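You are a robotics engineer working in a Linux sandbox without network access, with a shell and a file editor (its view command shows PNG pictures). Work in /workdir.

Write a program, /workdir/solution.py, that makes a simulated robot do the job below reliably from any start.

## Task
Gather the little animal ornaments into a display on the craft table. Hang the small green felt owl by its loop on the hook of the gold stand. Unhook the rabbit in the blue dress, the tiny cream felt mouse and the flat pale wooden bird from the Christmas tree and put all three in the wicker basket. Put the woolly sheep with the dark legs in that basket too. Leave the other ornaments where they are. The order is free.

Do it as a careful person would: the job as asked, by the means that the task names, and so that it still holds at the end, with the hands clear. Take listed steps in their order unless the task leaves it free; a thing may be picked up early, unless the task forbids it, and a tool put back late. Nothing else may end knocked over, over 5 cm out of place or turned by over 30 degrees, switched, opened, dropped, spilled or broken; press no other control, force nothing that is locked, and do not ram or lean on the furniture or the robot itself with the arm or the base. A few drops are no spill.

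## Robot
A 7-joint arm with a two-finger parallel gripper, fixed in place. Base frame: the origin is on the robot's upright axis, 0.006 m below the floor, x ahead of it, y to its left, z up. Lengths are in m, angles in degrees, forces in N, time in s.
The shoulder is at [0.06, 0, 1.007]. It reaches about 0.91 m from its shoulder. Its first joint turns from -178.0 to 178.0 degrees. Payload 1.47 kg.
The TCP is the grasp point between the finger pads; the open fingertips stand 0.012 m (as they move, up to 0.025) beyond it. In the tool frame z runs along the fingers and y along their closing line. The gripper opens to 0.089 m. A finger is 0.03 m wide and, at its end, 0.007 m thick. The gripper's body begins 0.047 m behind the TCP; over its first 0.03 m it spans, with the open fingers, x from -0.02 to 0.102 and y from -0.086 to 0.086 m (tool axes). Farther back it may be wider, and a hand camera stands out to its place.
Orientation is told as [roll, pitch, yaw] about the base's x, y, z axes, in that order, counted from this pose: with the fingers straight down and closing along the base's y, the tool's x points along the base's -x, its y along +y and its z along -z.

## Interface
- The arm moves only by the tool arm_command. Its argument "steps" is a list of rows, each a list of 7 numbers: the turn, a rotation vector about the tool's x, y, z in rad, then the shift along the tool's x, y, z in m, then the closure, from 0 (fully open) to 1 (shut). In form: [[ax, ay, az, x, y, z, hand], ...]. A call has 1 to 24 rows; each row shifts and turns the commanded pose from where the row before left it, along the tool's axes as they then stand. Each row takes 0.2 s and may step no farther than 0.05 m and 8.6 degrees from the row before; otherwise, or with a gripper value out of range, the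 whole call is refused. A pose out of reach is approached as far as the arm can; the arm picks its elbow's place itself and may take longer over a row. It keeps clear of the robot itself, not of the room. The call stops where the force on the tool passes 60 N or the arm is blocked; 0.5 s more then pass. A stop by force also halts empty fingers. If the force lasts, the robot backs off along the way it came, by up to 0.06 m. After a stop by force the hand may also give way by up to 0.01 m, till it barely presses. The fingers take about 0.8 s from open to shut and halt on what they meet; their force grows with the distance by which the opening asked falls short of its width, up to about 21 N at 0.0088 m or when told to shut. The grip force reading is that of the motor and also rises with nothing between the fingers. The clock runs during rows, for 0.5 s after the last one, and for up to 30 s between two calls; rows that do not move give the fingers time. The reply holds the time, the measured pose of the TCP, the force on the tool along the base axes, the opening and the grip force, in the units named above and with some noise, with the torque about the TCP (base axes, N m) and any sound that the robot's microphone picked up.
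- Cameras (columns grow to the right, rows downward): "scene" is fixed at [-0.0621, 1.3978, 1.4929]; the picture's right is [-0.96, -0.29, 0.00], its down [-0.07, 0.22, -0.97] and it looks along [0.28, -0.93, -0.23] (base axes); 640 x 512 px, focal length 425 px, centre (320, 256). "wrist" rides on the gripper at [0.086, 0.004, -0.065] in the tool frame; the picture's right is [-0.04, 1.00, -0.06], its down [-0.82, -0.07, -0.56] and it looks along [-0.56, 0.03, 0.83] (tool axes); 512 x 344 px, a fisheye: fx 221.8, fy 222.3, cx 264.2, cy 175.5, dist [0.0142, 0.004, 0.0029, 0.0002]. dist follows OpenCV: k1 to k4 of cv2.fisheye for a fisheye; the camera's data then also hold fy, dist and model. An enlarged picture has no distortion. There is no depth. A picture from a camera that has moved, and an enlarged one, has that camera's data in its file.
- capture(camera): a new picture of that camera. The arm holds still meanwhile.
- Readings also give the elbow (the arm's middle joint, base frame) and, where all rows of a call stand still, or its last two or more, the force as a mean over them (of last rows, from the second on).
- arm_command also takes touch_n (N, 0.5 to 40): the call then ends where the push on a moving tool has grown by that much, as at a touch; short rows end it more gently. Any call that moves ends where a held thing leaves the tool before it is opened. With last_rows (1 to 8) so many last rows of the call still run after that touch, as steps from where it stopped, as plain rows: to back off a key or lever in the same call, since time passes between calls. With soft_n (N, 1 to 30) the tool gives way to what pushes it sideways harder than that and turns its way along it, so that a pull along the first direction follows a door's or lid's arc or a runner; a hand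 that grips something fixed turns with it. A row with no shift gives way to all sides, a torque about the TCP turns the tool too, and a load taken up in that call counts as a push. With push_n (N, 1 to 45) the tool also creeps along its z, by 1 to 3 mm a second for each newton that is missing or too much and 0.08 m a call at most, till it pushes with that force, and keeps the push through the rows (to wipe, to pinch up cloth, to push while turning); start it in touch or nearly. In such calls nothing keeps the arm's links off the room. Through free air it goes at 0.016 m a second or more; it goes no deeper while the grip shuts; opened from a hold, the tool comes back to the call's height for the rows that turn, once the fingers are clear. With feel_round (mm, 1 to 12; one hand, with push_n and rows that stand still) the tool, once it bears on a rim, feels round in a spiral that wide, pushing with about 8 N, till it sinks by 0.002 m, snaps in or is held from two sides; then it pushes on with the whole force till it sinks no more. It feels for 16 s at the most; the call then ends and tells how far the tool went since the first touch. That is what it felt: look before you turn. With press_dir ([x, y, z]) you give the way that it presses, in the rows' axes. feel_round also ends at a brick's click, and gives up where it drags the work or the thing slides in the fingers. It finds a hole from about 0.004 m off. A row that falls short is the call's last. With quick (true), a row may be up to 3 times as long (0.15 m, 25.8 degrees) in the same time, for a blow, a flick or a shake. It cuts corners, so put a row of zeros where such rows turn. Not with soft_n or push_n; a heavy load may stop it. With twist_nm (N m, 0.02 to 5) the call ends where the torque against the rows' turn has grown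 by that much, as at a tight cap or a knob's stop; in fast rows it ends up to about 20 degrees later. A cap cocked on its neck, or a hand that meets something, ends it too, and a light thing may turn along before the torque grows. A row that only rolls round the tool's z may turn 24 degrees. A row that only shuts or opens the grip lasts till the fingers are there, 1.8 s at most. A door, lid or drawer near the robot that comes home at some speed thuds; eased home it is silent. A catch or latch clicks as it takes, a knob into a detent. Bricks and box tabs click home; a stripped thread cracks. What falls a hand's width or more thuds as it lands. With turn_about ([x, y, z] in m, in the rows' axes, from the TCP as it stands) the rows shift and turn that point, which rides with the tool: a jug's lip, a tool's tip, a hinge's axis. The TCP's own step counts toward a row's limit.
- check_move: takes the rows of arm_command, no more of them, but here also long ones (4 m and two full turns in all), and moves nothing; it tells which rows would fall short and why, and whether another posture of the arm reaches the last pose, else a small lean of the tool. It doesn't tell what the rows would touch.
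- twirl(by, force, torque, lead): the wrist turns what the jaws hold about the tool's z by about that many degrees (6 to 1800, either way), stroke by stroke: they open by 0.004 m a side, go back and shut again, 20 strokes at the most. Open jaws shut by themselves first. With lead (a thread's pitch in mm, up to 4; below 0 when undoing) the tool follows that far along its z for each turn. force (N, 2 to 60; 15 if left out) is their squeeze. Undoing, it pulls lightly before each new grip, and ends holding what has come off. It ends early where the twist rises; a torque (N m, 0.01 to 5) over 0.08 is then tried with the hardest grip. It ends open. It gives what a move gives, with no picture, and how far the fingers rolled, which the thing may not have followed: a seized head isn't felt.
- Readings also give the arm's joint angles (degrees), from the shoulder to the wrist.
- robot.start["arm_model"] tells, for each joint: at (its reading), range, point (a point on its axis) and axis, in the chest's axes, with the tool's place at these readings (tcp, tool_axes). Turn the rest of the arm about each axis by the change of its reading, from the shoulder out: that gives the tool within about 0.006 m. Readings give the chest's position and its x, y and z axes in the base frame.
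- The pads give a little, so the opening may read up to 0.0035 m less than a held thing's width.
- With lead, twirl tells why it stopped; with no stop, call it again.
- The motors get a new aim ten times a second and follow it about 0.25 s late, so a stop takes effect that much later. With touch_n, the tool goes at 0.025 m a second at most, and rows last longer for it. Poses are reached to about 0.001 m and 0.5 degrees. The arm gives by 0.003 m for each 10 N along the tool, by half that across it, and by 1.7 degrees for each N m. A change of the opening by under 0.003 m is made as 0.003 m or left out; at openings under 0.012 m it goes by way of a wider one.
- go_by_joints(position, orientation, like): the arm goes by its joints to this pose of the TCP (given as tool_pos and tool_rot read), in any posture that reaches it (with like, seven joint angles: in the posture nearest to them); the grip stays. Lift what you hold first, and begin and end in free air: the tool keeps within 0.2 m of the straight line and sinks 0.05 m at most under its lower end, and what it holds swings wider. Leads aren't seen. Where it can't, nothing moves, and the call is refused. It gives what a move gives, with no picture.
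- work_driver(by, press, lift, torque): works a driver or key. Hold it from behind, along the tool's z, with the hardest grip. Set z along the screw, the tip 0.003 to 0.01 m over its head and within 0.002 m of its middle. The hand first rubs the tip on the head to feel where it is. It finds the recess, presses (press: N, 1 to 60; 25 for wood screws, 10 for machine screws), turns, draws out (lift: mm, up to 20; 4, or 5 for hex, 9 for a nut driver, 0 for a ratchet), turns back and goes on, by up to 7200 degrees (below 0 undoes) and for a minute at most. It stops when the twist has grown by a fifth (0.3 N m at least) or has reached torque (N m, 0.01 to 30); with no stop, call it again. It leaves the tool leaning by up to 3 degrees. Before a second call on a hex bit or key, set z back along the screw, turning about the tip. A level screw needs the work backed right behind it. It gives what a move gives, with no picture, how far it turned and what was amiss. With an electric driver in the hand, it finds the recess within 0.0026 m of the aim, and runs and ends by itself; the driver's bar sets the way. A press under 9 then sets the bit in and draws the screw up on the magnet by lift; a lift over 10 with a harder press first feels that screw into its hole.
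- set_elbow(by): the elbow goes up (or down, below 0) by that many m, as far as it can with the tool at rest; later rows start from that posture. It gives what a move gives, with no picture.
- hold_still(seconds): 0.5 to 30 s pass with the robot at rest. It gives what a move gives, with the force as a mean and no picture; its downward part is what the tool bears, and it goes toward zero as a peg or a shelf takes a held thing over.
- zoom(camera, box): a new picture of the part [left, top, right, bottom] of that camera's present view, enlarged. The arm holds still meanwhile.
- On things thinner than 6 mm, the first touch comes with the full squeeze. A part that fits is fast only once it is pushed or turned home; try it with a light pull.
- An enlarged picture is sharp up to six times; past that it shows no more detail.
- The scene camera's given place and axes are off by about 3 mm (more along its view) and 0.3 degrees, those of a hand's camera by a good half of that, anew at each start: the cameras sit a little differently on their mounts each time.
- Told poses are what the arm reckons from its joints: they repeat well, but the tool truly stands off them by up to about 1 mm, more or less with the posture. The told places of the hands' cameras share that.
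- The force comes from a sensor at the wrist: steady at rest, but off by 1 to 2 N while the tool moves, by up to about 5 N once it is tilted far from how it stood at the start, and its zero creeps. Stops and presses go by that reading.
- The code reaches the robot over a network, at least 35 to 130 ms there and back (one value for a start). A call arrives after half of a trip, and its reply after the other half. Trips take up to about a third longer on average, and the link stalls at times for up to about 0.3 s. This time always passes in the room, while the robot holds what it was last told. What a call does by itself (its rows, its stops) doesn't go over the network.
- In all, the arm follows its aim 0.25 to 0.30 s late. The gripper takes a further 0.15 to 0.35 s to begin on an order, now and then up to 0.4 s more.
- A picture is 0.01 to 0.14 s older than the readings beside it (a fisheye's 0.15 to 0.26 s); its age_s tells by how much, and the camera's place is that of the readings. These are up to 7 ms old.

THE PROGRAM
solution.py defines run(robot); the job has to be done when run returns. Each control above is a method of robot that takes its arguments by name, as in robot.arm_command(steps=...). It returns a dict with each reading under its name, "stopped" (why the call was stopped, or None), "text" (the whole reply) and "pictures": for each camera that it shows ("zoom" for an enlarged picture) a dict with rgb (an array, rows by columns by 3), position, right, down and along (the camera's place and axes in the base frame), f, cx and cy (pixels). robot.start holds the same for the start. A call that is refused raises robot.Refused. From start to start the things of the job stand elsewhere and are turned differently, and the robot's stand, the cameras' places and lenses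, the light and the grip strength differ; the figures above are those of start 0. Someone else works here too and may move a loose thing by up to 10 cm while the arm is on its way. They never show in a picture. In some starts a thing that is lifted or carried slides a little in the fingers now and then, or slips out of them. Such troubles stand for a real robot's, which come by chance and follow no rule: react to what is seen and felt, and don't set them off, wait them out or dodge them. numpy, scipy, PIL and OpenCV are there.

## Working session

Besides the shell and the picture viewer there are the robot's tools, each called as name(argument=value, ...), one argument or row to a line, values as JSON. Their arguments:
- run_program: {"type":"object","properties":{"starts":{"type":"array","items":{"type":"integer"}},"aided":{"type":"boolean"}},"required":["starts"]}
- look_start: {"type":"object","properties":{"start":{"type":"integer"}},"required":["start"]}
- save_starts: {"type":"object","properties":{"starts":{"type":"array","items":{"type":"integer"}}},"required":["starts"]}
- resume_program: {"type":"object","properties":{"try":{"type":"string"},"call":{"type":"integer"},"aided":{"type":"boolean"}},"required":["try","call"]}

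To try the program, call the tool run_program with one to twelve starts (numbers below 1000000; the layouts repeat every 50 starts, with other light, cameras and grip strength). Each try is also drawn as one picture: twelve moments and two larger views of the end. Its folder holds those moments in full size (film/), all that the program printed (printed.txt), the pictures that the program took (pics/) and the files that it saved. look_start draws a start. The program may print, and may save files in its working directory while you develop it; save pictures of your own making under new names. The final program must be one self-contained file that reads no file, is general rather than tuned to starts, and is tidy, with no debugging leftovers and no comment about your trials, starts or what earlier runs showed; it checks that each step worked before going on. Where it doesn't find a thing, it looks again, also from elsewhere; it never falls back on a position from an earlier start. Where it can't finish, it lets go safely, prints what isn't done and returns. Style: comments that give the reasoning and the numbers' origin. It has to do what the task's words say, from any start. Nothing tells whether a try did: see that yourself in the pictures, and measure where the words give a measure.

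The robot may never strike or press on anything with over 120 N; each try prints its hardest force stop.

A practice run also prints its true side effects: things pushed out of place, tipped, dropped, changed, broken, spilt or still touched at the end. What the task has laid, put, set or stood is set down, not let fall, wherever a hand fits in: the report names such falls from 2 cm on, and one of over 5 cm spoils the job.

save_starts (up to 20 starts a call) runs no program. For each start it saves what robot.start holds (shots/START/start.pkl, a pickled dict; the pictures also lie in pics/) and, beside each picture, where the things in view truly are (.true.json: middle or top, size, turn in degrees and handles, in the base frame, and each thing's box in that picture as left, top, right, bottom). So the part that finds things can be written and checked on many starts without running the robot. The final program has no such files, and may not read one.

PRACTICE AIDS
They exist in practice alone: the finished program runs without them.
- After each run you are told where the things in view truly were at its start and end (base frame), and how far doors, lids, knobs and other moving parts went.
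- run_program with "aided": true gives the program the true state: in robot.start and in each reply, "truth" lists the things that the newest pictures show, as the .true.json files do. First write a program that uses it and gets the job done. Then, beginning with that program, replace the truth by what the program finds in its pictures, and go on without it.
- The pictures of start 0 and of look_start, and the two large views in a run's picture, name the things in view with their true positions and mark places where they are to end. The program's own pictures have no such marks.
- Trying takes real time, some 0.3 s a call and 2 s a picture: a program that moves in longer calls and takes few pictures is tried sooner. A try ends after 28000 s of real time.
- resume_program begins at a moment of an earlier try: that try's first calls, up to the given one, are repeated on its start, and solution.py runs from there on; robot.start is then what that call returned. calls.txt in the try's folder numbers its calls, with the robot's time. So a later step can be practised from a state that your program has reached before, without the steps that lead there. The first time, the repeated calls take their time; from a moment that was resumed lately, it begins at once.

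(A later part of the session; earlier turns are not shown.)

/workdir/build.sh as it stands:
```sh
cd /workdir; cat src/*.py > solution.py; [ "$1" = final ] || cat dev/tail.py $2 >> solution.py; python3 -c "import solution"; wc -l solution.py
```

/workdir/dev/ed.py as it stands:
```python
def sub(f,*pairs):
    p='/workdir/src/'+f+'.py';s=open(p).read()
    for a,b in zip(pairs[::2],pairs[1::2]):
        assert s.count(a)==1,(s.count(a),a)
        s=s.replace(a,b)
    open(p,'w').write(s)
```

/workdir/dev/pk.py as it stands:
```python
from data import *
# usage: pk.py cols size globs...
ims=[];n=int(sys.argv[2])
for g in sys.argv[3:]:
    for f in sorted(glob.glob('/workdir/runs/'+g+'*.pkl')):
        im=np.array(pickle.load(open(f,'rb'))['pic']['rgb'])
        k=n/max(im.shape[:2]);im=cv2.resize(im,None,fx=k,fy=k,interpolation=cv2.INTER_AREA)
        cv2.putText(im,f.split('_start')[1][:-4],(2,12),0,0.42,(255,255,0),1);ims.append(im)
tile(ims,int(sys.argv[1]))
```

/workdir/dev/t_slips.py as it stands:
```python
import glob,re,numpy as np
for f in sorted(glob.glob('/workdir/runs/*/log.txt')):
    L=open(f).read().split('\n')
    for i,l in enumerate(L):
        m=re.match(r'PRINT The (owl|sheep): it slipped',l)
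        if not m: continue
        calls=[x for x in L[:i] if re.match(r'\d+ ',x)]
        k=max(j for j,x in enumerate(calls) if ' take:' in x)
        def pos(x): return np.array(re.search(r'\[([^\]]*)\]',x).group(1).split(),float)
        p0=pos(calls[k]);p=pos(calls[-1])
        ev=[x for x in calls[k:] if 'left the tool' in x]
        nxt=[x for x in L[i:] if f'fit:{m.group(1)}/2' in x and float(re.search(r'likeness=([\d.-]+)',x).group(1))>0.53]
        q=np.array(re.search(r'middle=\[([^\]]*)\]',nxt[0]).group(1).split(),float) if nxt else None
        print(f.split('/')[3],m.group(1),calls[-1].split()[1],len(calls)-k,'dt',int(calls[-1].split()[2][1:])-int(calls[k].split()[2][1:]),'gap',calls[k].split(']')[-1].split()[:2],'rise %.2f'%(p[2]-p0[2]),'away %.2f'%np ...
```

run_program(
  starts=[1102,1105,1109,1114,1118,1123,1127,1131,1135,1141,1147,1161],
)

```text
start 1102: the program ran to its end; ended at 504 s after 281 calls; force stops 0; side effects: none; picture: runs/131_start1102/film.png
truly, at the start (base frame, m): felt owl ornament middle [0.391, 0.318, 0.782], turned 48.0 degrees; display stand hook top [0.502, 0.495, 1.071], turned -152.0 degrees; wooden bird ornament middle [0.532, -0.219, 1.399], turned -45.0 degrees; wicker basket middle [0.162, 0.462, 0.817], turned -10.0 degrees; felt rabbit ornament middle [0.591, -0.28, 1.598], turned -45.0 degrees; felt mouse ornament middle [0.568, -0.202, 1.526], turned -45.0 degrees; felt sheep ornament middle [0.327, 0.214, 0.781], turned 50.0 degrees; large lace bow middle [0.442, -0.322, 1.135], turned -45.0 degrees; teal paper honeycomb ball middle [0.695, 0.002, 1.311], turned -45.0 degrees; large ribbon bow middle [0.465, -0.401, 1.247], turned -45.0 degrees; pink paper honeycomb drop middle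 [0.503, -0.393, 1.072], turned -45.0 degrees
truly, at the end (base frame, m): felt owl ornament middle [0.501, 0.498, 1.031], turned 153.0 degrees; display stand hook top [0.502, 0.495, 1.071], turned -152.0 degrees; wooden bird ornament middle [0.317, 0.477, 0.785], turned -161.0 degrees; wicker basket middle [0.245, 0.46, 0.817], turned -11.0 degrees; felt rabbit ornament middle [0.227, 0.416, 0.794], turned -115.0 degrees; felt mouse ornament middle [0.291, 0.485, 0.789], turned 164.0 degrees; felt sheep ornament middle [0.228, 0.499, 0.789], turned 175.0 degrees
truly, parts that move: green fold-out ornament cover turns from 0 (shut) to 355 (open) degrees: -0 at the start, -0 to -0 on the way, -0 at the end; brown fold-out ornament cover turns from 0 (shut) to 355 (open) degrees: 354.8 at the start, 354.8 to 354.8 on the way, 354.8 at the end
All five animals are in their places.
steadied 0

start 1105: the program ran to its end; ended at 720 s after 385 calls; force stops 0; side effects: none; picture: runs/131_start1105/film.png
truly, at the start (base frame, m): felt owl ornament middle [0.531, -0.006, 0.78], turned -1.0 degrees; display stand hook top [0.76, 0.032, 1.069], turned 161.0 degrees; wooden bird ornament middle [0.232, -0.477, 1.397], turned -92.0 degrees; wicker basket middle [0.487, 0.367, 0.813], turned -86.0 degrees; felt rabbit ornament middle [0.227, -0.562, 1.596], turned -92.0 degrees; felt mouse ornament middle [0.269, -0.491, 1.524], turned -92.0 degrees; felt sheep ornament middle [0.406, -0.032, 0.779], turned 1.0 degrees
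truly, at the end (base frame, m): felt owl ornament middle [0.763, 0.041, 1.029], turned -81.0 degrees; display stand hook top [0.76, 0.032, 1.069], turned 161.0 degrees; wooden bird ornament middle [0.512, 0.45, 0.782], turned -93.0 degrees; wicker basket middle [0.486, 0.367, 0.813], turned -86.0 degrees; felt rabbit ornament middle [0.473, 0.353, 0.803], turned 34.0 degrees; felt mouse ornament middle [0.45, 0.344, 0.787], turned -104.0 degrees; felt sheep ornament middle [0.516, 0.365, 0.786], turned 90.0 degrees
truly, parts that move: green fold-out ornament cover turns from 0 (shut) to 355 (open) degrees: -0 at the start, -0 to -0 on the way, -0 at the end; right table drawer slides from 0 (shut) to 320 (open) mm: 0 at the start, 0 to 0 on the way, 0 at the end; brown fold-out ornament cover turns from 0 (shut) to 355 (open) degrees: 354.8 at the start, 354.8 to 354.8 on the way, 354.8 at the end
The owl: it slipped from the fingers.
The owl: it has to be taken anew where there is more room.
All five animals are in their places.
steadied 0

start 1109: the program ran to its end; ended at 503 s after 272 calls; force stops 0; side effects: none; picture: runs/131_start1109/film.png
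truly, at the start (base frame, m): felt owl ornament middle [0.409, 0.372, 0.772], turned 42.0 degrees; display stand hook top [0.538, 0.527, 1.061], turned -145.0 degrees; wicker basket middle [0.187, 0.542, 0.808], turned 32.0 degrees; felt rabbit ornament middle [0.534, -0.246, 1.588], turned -52.0 degrees; felt mouse ornament middle [0.521, -0.165, 1.516], turned -52.0 degrees; felt sheep ornament middle [0.333, 0.276, 0.771], turned 41.0 degrees; large lace bow middle [0.381, -0.269, 1.125], turned -52.0 degrees; teal paper honeycomb ball middle [0.672, 0.021, 1.301], turned -52.0 degrees; large ribbon bow middle [0.395, -0.35, 1.238], turned -52.0 degrees; pink paper honeycomb drop middle [0.433, -0.347, 1.062], turned -52.0 degrees; knitted skate ornament middle [0.453, -0.406, 1.324], turned -52.0 degrees
truly, at the end (base frame, m): felt owl ornament middle [0.532, 0.535, 1.022], turned 157.0 degrees; display stand hook top [0.538, 0.527, 1.061], turned -145.0 degrees; wooden bird ornament middle [0.213, 0.579, 0.775], turned -16.0 degrees; wicker basket middle [0.188, 0.543, 0.808], turned 32.0 degrees; felt rabbit ornament middle [0.174, 0.54, 0.804], turned -27.0 degrees; felt mouse ornament middle [0.209, 0.514, 0.775], turned 17.0 degrees; felt sheep ornament middle [0.178, 0.551, 0.779], turned 36.0 degrees
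truly, parts that move: green fold-out ornament cover turns from 0 (shut) to 355 (open) degrees: -0 at the start, -0 to -0 on the way, -0 at the end; brown fold-out ornament cover turns from 0 (shut) to 355 (open) degrees: 354.8 at the start, 354.8 to 354.8 on the way, 354.8 at the end
All five animals are in their places.
steadied 0

start 1114: the program ran to its end; ended at 485 s after 268 calls; force stops 0; side effects: none; picture: runs/131_start1114/film.png
truly, at the start (base frame, m): felt owl ornament middle [0.57, 0.015, 0.766], turned -1.0 degrees; display stand hook top [0.803, 0.018, 1.055], turned 163.0 degrees; wooden bird ornament middle [0.267, -0.451, 1.384], turned -93.0 degrees; wicker basket middle [0.535, 0.295, 0.799], turned 103.0 degrees; felt rabbit ornament middle [0.261, -0.536, 1.582], turned -93.0 degrees; felt mouse ornament middle [0.304, -0.466, 1.51], turned -92.0 degrees; felt sheep ornament middle [0.448, -0.007, 0.765], turned 3.0 degrees
truly, at the end (base frame, m): felt owl ornament middle [0.806, 0.028, 1.016], turned 108.0 degrees; display stand hook top [0.803, 0.018, 1.055], turned 163.0 degrees; wooden bird ornament middle [0.494, 0.361, 0.768], turned -75.0 degrees; wicker basket middle [0.538, 0.29, 0.799], turned 102.0 degrees; felt rabbit ornament middle [0.54, 0.27, 0.794], turned 39.0 degrees; felt mouse ornament middle [0.571, 0.309, 0.773], turned 94.0 degrees; felt sheep ornament middle [0.578, 0.281, 0.773], turned 107.0 degrees
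truly, parts that move: green fold-out ornament cover turns from 0 (shut) to 355 (open) degrees: -0 at the start, -0 to -0 on the way, -0 at the end; brown fold-out ornament cover turns from 0 (shut) to 355 (open) degrees: 354.8 at the start, 354.8 to 354.8 on the way, 354.8 at the end
All five animals are in their places.
steadied 0

start 1118: the program ran to its end; ended at 511 s after 280 calls; force stops 0; side effects: none; picture: runs/131_start1118/film.png
truly, at the start (base frame, m): felt owl ornament middle [0.398, 0.331, 0.772], turned 42.0 degrees; display stand hook top [0.553, 0.486, 1.061], turned -148.0 degrees; wicker basket middle [0.216, 0.457, 0.808], turned -32.0 degrees; felt rabbit ornament middle [0.555, -0.281, 1.589], turned -49.0 degrees; felt mouse ornament middle [0.537, -0.2, 1.517], turned -49.0 degrees; felt sheep ornament middle [0.327, 0.231, 0.771], turned 45.0 degrees; large lace bow middle [0.403, -0.311, 1.125], turned -49.0 degrees; teal paper honeycomb ball middle [0.678, -0.007, 1.302], turned -49.0 degrees; large ribbon bow middle [0.421, -0.392, 1.238], turned -49.0 degrees; pink paper honeycomb drop middle [0.459, -0.387, 1.063], turned -49.0 degrees
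truly, at the end (base frame, m): felt owl ornament middle [0.545, 0.499, 1.022], turned 144.0 degrees; display stand hook top [0.553, 0.486, 1.061], turned -148.0 degrees; wooden bird ornament middle [0.281, 0.385, 0.775], turned 167.0 degrees; wicker basket middle [0.217, 0.458, 0.808], turned -32.0 degrees; felt rabbit ornament middle [0.207, 0.471, 0.795], turned -91.0 degrees; felt mouse ornament middle [0.221, 0.491, 0.78], turned 139.0 degrees; felt sheep ornament middle [0.251, 0.482, 0.78], turned 156.0 degrees
truly, parts that move: green fold-out ornament cover turns from 0 (shut) to 355 (open) degrees: -0 at the start, -0 to -0 on the way, -0 at the end
All five animals are in their places.
steadied 1 26

start 1123: the program ran to its end; ended at 497 s after 274 calls; force stops 0; side effects: none; picture: runs/131_start1123/film.png
truly, at the start (base frame, m): felt owl ornament middle [0.532, -0.026, 0.783], turned -1.0 degrees; display stand hook top [0.769, 0.01, 1.072], turned 162.0 degrees; wicker basket middle [0.477, 0.141, 0.817], turned 172.0 degrees; felt rabbit ornament middle [0.232, -0.582, 1.6], turned -92.0 degrees; felt mouse ornament middle [0.273, -0.511, 1.528], turned -92.0 degrees; felt sheep ornament middle [0.411, -0.051, 0.782], turned 1.0 degrees
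truly, at the end (base frame, m): felt owl ornament middle [0.771, 0.021, 1.033], turned 107.0 degrees; display stand hook top [0.768, 0.012, 1.072], turned 162.0 degrees; wooden bird ornament middle [0.449, 0.146, 0.787], turned 25.0 degrees; wicker basket middle [0.525, 0.174, 0.817], turned 172.0 degrees; felt rabbit ornament middle [0.506, 0.178, 0.805], turned -90.0 degrees; felt mouse ornament middle [0.523, 0.206, 0.786], turned 153.0 degrees; felt sheep ornament middle [0.549, 0.194, 0.79], turned 175.0 degrees
truly, parts that move: green fold-out ornament cover turns from 0 (shut) to 355 (open) degrees: -0 at the start, -0 to -0 on the way, -0 at the end; brown fold-out ornament cover turns from 0 (shut) to 355 (open) degrees: 354.8 at the start, 354.8 to 354.8 on the way, 354.8 at the end
All five animals are in their places.
steadied 0

start 1127: the program ran to its end; ended at 497 s after 272 calls; force stops 0; side effects: none; picture: runs/131_start1127/film.png
truly, at the start (base frame, m): felt owl ornament middle [0.401, 0.483, 0.782], turned 52.0 degrees; display stand hook top [0.529, 0.654, 1.071], turned -131.0 degrees; wicker basket middle [0.076, 0.669, 0.817], turned 124.0 degrees; felt rabbit ornament middle [0.644, -0.1, 1.598], turned -41.0 degrees; felt sheep ornament middle [0.345, 0.374, 0.781], turned 52.0 degrees; large lace bow middle [0.498, -0.152, 1.135], turned -41.0 degrees; large ribbon bow middle [0.527, -0.229, 1.247], turned -41.0 degrees; pink paper honeycomb drop middle [0.564, -0.219, 1.072], turned -41.0 degrees; knitted skate ornament middle [0.595, -0.273, 1.334], turned -41.0 degrees; teal paper honeycomb ball middle [0.727, 0.188, 1.311], turned -41.0 degrees
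truly, at the end (base frame, m): felt owl ornament middle [0.521, 0.661, 1.031], turned 168.0 degrees; display stand hook top [0.529, 0.654, 1.071], turned -131.0 degrees; wooden bird ornament middle [0.132, 0.64, 0.785], turned 165.0 degrees; wicker basket middle [0.072, 0.675, 0.817], turned 124.0 degrees; felt rabbit ornament middle [0.071, 0.704, 0.803], turned -169.0 degrees; felt mouse ornament middle [0.122, 0.67, 0.789], turned -61.0 degrees; felt sheep ornament middle [0.07, 0.69, 0.789], turned -44.0 degrees
truly, parts that move: green fold-out ornament cover turns from 0 (shut) to 355 (open) degrees: -0 at the start, -0 to -0 on the way, -0 at the end; brown fold-out ornament cover turns from 0 (shut) to 355 (open) degrees: 354.8 at the start, 354.8 to 354.8 on the way, 354.8 at the end
All five animals are in their places.
steadied 0

start 1131: the program ran to its end; ended at 500 s after 270 calls; force stops 0; side effects: none; picture: runs/131_start1131/film.png
truly, at the start (base frame, m): felt owl ornament middle [0.509, -0.031, 0.768], turned 2.0 degrees; display stand hook top [0.721, -0.008, 1.057], turned 161.0 degrees; wicker basket middle [0.407, 0.356, 0.803], turned 100.0 degrees; felt rabbit ornament middle [0.231, -0.598, 1.585], turned -89.0 degrees; felt sheep ornament middle [0.389, -0.061, 0.767], turned 3.0 degrees
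truly, at the end (base frame, m): felt owl ornament middle [0.726, 0.002, 1.018], turned 108.0 degrees; display stand hook top [0.721, -0.008, 1.057], turned 161.0 degrees; wooden bird ornament middle [0.384, 0.277, 0.771], turned 80.0 degrees; wicker basket middle [0.407, 0.356, 0.803], turned 100.0 degrees; felt rabbit ornament middle [0.41, 0.38, 0.79], turned -140.0 degrees; felt mouse ornament middle [0.376, 0.341, 0.775], turned -91.0 degrees; felt sheep ornament middle [0.441, 0.359, 0.775], turned 95.0 degrees
truly, parts that move: green fold-out ornament cover turns from 0 (shut) to 355 (open) degrees: -0 at the start, -0 to -0 on the way, -0 at the end; brown fold-out ornament cover turns from 0 (shut) to 355 (open) degrees: 354.8 at the start, 354.8 to 354.8 on the way, 354.8 at the end
All five animals are in their places.
steadied 0

start 1135: the program ran to its end; ended at 483 s after 268 calls; force stops 0; side effects: none; picture: runs/131_start1135/film.png
truly, at the start (base frame, m): felt owl ornament middle [0.428, 0.463, 0.776], turned 46.0 degrees; display stand hook top [0.535, 0.642, 1.065], turned -127.0 degrees; wooden bird ornament middle [0.567, -0.075, 1.394], turned -45.0 degrees; wicker basket middle [0.225, 0.583, 0.81], turned 55.0 degrees; felt rabbit ornament middle [0.626, -0.137, 1.593], turned -45.0 degrees; felt mouse ornament middle [0.603, -0.058, 1.521], turned -45.0 degrees; felt sheep ornament middle [0.363, 0.357, 0.776], turned 48.0 degrees; large lace bow middle [0.477, -0.178, 1.13], turned -45.0 degrees; large ribbon bow middle [0.5, -0.257, 1.242], turned -45.0 degrees; pink paper honeycomb drop middle [0.537, -0.249, 1.067], turned -45.0 degrees; knitted skate ornament middle [0.564, -0.305, 1.328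], turned -45.0 degrees; teal paper honeycomb ball middle [0.73, 0.145, 1.306], turned -45.0 degrees
truly, at the end (base frame, m): felt owl ornament middle [0.528, 0.647, 1.026], turned 173.0 degrees; display stand hook top [0.535, 0.642, 1.065], turned -127.0 degrees; wooden bird ornament middle [0.218, 0.507, 0.779], turned 109.0 degrees; wicker basket middle [0.226, 0.585, 0.81], turned 55.0 degrees; felt rabbit ornament middle [0.212, 0.566, 0.791], turned -51.0 degrees; felt mouse ornament middle [0.185, 0.584, 0.784], turned -128.0 degrees; felt sheep ornament middle [0.225, 0.593, 0.783], turned 37.0 degrees
truly, parts that move: green fold-out ornament cover turns from 0 (shut) to 355 (open) degrees: -0 at the start, -0 to -0 on the way, -0 at the end
All five animals are in their places.
steadied 0

start 1141: the program ran to its end; ended at 510 s after 267 calls; force stops 0; side effects: none; picture: runs/131_start1141/film.png
truly, at the start (base frame, m): felt owl ornament middle [0.415, 0.469, 0.771], turned 50.0 degrees; display stand hook top [0.528, 0.629, 1.06], turned -117.0 degrees; wicker basket middle [0.087, 0.658, 0.807], turned 103.0 degrees; felt rabbit ornament middle [0.638, -0.122, 1.587], turned -43.0 degrees; felt mouse ornament middle [0.611, -0.044, 1.515], turned -43.0 degrees; felt sheep ornament middle [0.352, 0.359, 0.77], turned 53.0 degrees; large lace bow middle [0.49, -0.169, 1.124], turned -43.0 degrees; large ribbon bow middle [0.517, -0.247, 1.236], turned -43.0 degrees; pink paper honeycomb drop middle [0.554, -0.238, 1.061], turned -43.0 degrees; teal paper honeycomb ball middle [0.73, 0.164, 1.3], turned -43.0 degrees; knitted skate ornament middle [0.583, -0.293, 1.323], turned -43.0 degrees
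truly, at the end (base frame, m): felt owl ornament middle [0.519, 0.633, 1.02], turned -178.0 degrees; display stand hook top [0.528, 0.629, 1.06], turned -117.0 degrees; wooden bird ornament middle [0.113, 0.693, 0.798], turned 10.0 degrees; wicker basket middle [0.087, 0.658, 0.807], turned 103.0 degrees; felt rabbit ornament middle [0.087, 0.635, 0.793], turned -29.0 degrees; felt mouse ornament middle [0.105, 0.683, 0.778], turned 77.0 degrees; felt sheep ornament middle [0.09, 0.642, 0.778], turned -72.0 degrees
truly, parts that move: green fold-out ornament cover turns from 0 (shut) to 355 (open) degrees: -0 at the start, -0 to -0 on the way, -0 at the end; brown fold-out ornament cover turns from 0 (shut) to 355 (open) degrees: 354.8 at the start, 354.8 to 354.8 on the way, 354.8 at the end
All five animals are in their places.
steadied 0

start 1147: the program ran to its end; ended at 504 s after 272 calls; force stops 0; side effects: none; picture: runs/131_start1147/film.png
truly, at the start (base frame, m): felt owl ornament middle [0.409, -0.062, 0.772], turned -3.0 degrees; display stand hook top [0.606, -0.03, 1.061], turned 178.0 degrees; wicker basket middle [0.338, 0.292, 0.806], turned 93.0 degrees; felt rabbit ornament middle [0.082, -0.601, 1.589], turned -95.0 degrees; felt mouse ornament middle [0.127, -0.532, 1.517], turned -94.0 degrees; felt sheep ornament middle [0.287, -0.08, 0.771], turned -2.0 degrees
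truly, at the end (base frame, m): felt owl ornament middle [0.606, -0.023, 1.022], turned 116.0 degrees; display stand hook top [0.606, -0.03, 1.061], turned 178.0 degrees; wooden bird ornament middle [0.322, 0.351, 0.775], turned 3.0 degrees; wicker basket middle [0.338, 0.292, 0.806], turned 93.0 degrees; felt rabbit ornament middle [0.338, 0.272, 0.796], turned 28.0 degrees; felt sheep ornament middle [0.375, 0.283, 0.779], turned 75.0 degrees
truly, parts that move: green fold-out ornament cover turns from 0 (shut) to 355 (open) degrees: -0 at the start, -0 to -0 on the way, -0 at the end; brown fold-out ornament cover turns from 0 (shut) to 355 (open) degrees: 354.8 at the start, 354.8 to 354.8 on the way, 354.8 at the end
All five animals are in their places.
steadied 0

start 1161: the program ran to its end; ended at 557 s after 315 calls; force stops 0; side effects: none; picture: runs/131_start1161/film.png
truly, at the start (base frame, m): felt owl ornament middle [0.396, 0.353, 0.78], turned 41.0 degrees; display stand hook top [0.502, 0.515, 1.069], turned -131.0 degrees; wooden bird ornament middle [0.487, -0.198, 1.397], turned -50.0 degrees; wicker basket middle [0.15, 0.535, 0.816], turned -47.0 degrees; felt rabbit ornament middle [0.54, -0.264, 1.596], turned -50.0 degrees; felt mouse ornament middle [0.524, -0.183, 1.524], turned -50.0 degrees; felt sheep ornament middle [0.32, 0.251, 0.779], turned 44.0 degrees; large lace bow middle [0.389, -0.292, 1.133], turned -50.0 degrees; teal paper honeycomb ball middle [0.668, 0.008, 1.309], turned -50.0 degrees; large ribbon bow middle [0.405, -0.373, 1.245], turned -50.0 degrees; pink paper honeycomb drop middle [0.443, -0.368, 1.07], turned -50.0 degrees
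truly, at the end (base frame, m): felt owl ornament middle [0.496, 0.52, 1.029], turned 166.0 degrees; display stand hook top [0.502, 0.515, 1.069], turned -131.0 degrees; wooden bird ornament middle [0.219, 0.514, 0.783], turned 167.0 degrees; wicker basket middle [0.149, 0.54, 0.816], turned -46.0 degrees; felt rabbit ornament middle [0.14, 0.559, 0.806], turned -105.0 degrees; felt mouse ornament middle [0.195, 0.531, 0.787], turned 102.0 degrees; felt sheep ornament middle [0.146, 0.558, 0.786], turned -51.0 degrees
truly, parts that move: green fold-out ornament cover turns from 0 (shut) to 355 (open) degrees: -0 at the start, -0 to -0 on the way, -0 at the end; brown fold-out ornament cover turns from 0 (shut) to 355 (open) degrees: 354.8 at the start, 354.8 to 354.8 on the way, 354.8 at the end
The owl: it slipped from the fingers.
All five animals are in their places.
steadied 0
```

```bash
cd /workdir; python3 dev/t_slips.py | grep ^131; sh build.sh final; awk 'length>116{print FILENAME": "FNR}' solution.py; python3 -m pyflakes solution.py 2>&1 | head; grep -n -i -E "open\(|pickle|truth|trial|debug|earlier run|start [0-9]" solution.py; diff dev/solution_v16.py solution.py | grep '^>' | cut -c3-; cd dev; python3 pk.py 3 500 '131_start1147/[12]*_look_at_basket*'
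```

```text
131_start1105 owl approach:1120 5 dt 9 gap ['0.0173', '19.8'] rise 0.13 away 0.04 ev 0 -> 0.03
131_start1161 owl approach:1120 5 dt 7 gap ['0.0147', '28.3'] rise 0.12 away 0.01 ev 1 -> 0.10
1734 solution.py
python3.13: No module named pyflakes
        # Empty fingers either shut, or rest at the opening asked with under 1 N.
        if self.carrying and (self.gap < THINNEST or reply["grip_force"] < 1.5):
        """Shut the fingers fully, and check that something is between them."""
    def ease_grip(self):
        """Ask for just the present opening. Thick felt springs back on the pads with about 10 N.

        Fingers that are told to shut follow a round body as it slips, and shoot it off like a pip.
        """
        self.grip(self.gap)
        self.carrying = True

    room: float  # what the things around and the arm's reach leave it; negative if it does not fit
def footprint(kind, thing):
    """Points that cover a lying animal and its loop, with 5 mm to spare for the errors of its fit."""
    disc = np.vstack([size * heading(np.arange(0.0, 360, 30)) for size in (0.5, 1)])
    return np.vstack([thing.origin + MM * (along * heading(thing.yaw) + (radius + 5) * disc)
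                      for along, radius in ANIMALS[kind].balls])


def table_grip(place, yaws, gap, basket, foot, others=()):
    """A grip at a place on the table, as near as it can be to straight down and to one of {yaw: its cost}.

    None of the `others`, points on other animals, may come under the fingers or between them.
    """
    others = (np.reshape(others, (-1, 3)) - places[:, None]) @ axes
                   outside_box(others, np.abs(hand_outline(gap)[0, :2]), corner=0).min(1, initial=np.inf),
def taken_floor(view, arm, basket, table):
    places = origin + points @ R.T
    pale = view.sample(view.tones(1.5) @ [1, -1, -2], places)
    # A finger, which is grey too, may cover a corner. Half its width spans 0.16 rad from the camera.
    fingers = grid([0], [-arm.gap / 2 - 4 * MM, arm.gap / 2 + 4 * MM], np.arange(-0.03, 0.011, 0.01))
    off_finger, _ = KDTree(unit(arm.position + fingers @ arm.axes.T - view.eye)).query(unit(places - view.eye))
    return points[(off_finger > 0.16) & (pale > np.median(pale) + 0.45)]  # the weave varies by half of that
def bare_spot(views, table, foot):
    bare = np.max([view.sample(blur(view.wood, 2), places) for view in views], 0) > 0.8
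        """See an animal's likeliest places on the table from two sides. Give it, its loop and the pictures."""
                return *found, pictures
            # Glints on the stand's foot look a little like a pale animal. Under the basket's rim, wicker and
            # shade in place of bare wood cost a true one about 0.15.
            gap = beside_basket(middle, self.basket)[0]
            least = 0.08 if distance(middle, self.foot.middle) < 0.055 else -0.15 * ramp(gap, 0.04, 0.02)
            if margins[kind] >= max(least, *margins.values()) and gap > -0.03:
    def neighbours(self, kind, thing, pictures):
        """Points on the other animals that lie near one, their loops included."""
        found = {other: self.recognise(other, pictures, thing.middle) for other in self.lying - {kind}}
        return [point for other, seen in found.items() if seen for point in footprint(other, seen[0])]

                return taken_floor(view, self.arm, self.basket, self.table)
    def set_fingertips(self, thing, others, sides, behind, height):
            yaws = {yaw: 0, yaw + 180: 0, yaw + 90: 10, yaw - 90: 10}
            grip = table_grip(start, yaws, 0, self.basket, self.foot, others)
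    def roll_over(self, owl, others):
        self.arm.stroke(0.035 * self.set_fingertips(owl, others, [-90, 90], 6 * MM, 2 * PATTERNS["owl"].height))
    def shove(self, kind, thing, others):
        way = self.set_fingertips(thing, others, np.arange(-120, 121, 30), behind, 0)
            thing, loop, pictures = self.find(kind, lambda: self.look_at_animal(kind))
            along, others = heading(thing.yaw), self.neighbours(kind, thing, pictures)
            grip = table_grip(place, yaws, opening, self.basket, self.foot, others)
                self.shove(kind, thing, others)
                self.roll_over(thing, others)
        if kind in ("sheep", "owl"):
            arm.ease_grip()
        if not felt or share < 0.25:
            # If it fell short of the basket, or the hand has dragged it out again, it lies on the table.
        if share < 0.25:
    def set_down(self, views):
        """Open the hand where the views show the table bare, for whatever may still be in it."""
        arm, place = self.arm, bare_spot(views, self.table, self.foot)
            self.set_down(self.table_views)
                if self.arm.closure > 0.5:  # no animal is held with the fingers open wider
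                    self.arm.swing(self.hub(), aim(azimuth(self.hub()), 60))
                    self.set_down([TableView(self.arm.picture())])
```

View /workdir/pics/m.png

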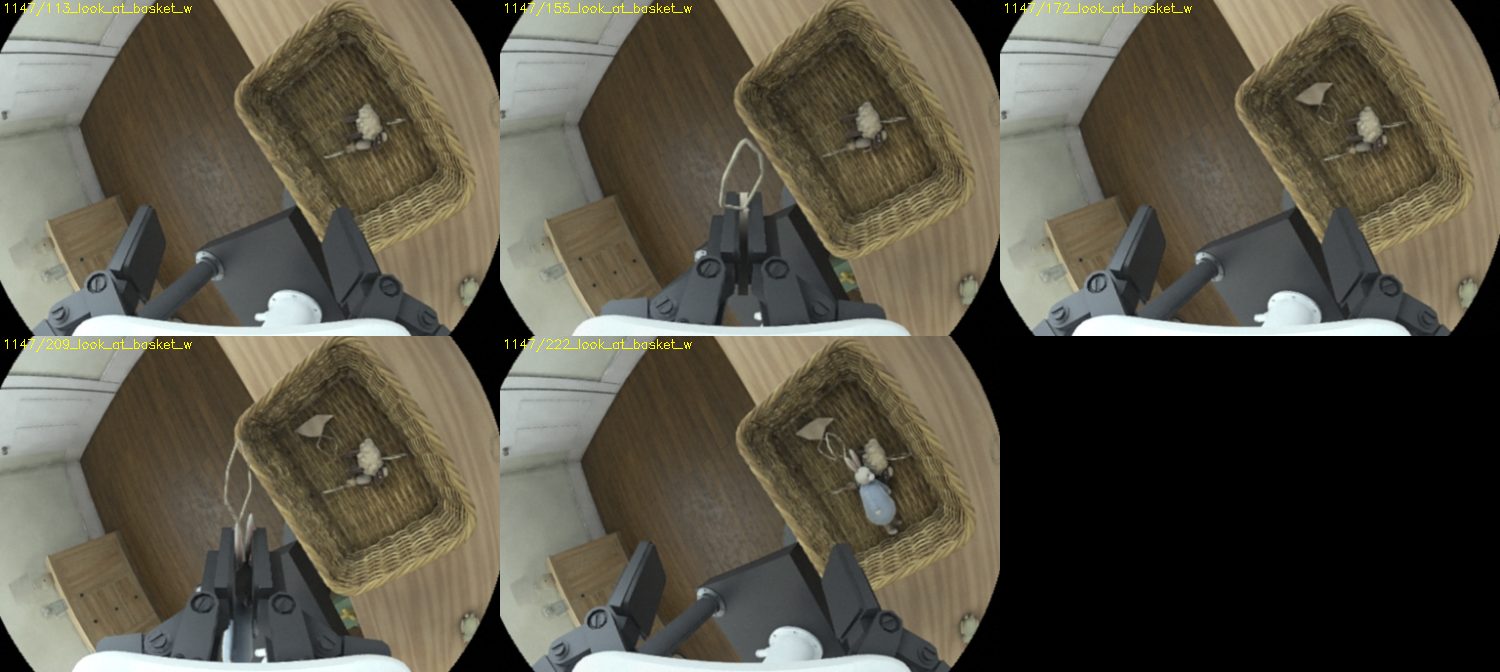

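```bash
cd /workdir/dev; python3 - <<'E'
from ed import *
sub('e_arm','as it slips, and shoot it off like a pip.','as it slips, and could shoot it off like a pip.')
E
cd ..; sh build.sh final; rm -rf dev/src_v17; cp -r src dev/src_v17; cp solution.py dev/solution_v17.py; tail -5 solution.py; ls runs | grep -c "start12[0-9][0-9]"
```

```text
1734 solution.py
                undone.remove(kind)
        job.recover()
    except Trouble as trouble:
        print(f"Stopped: {trouble}.")
    print(f"Not done: the {', the '.join(undone)}." if undone else "All five animals are in their places.")
0
```

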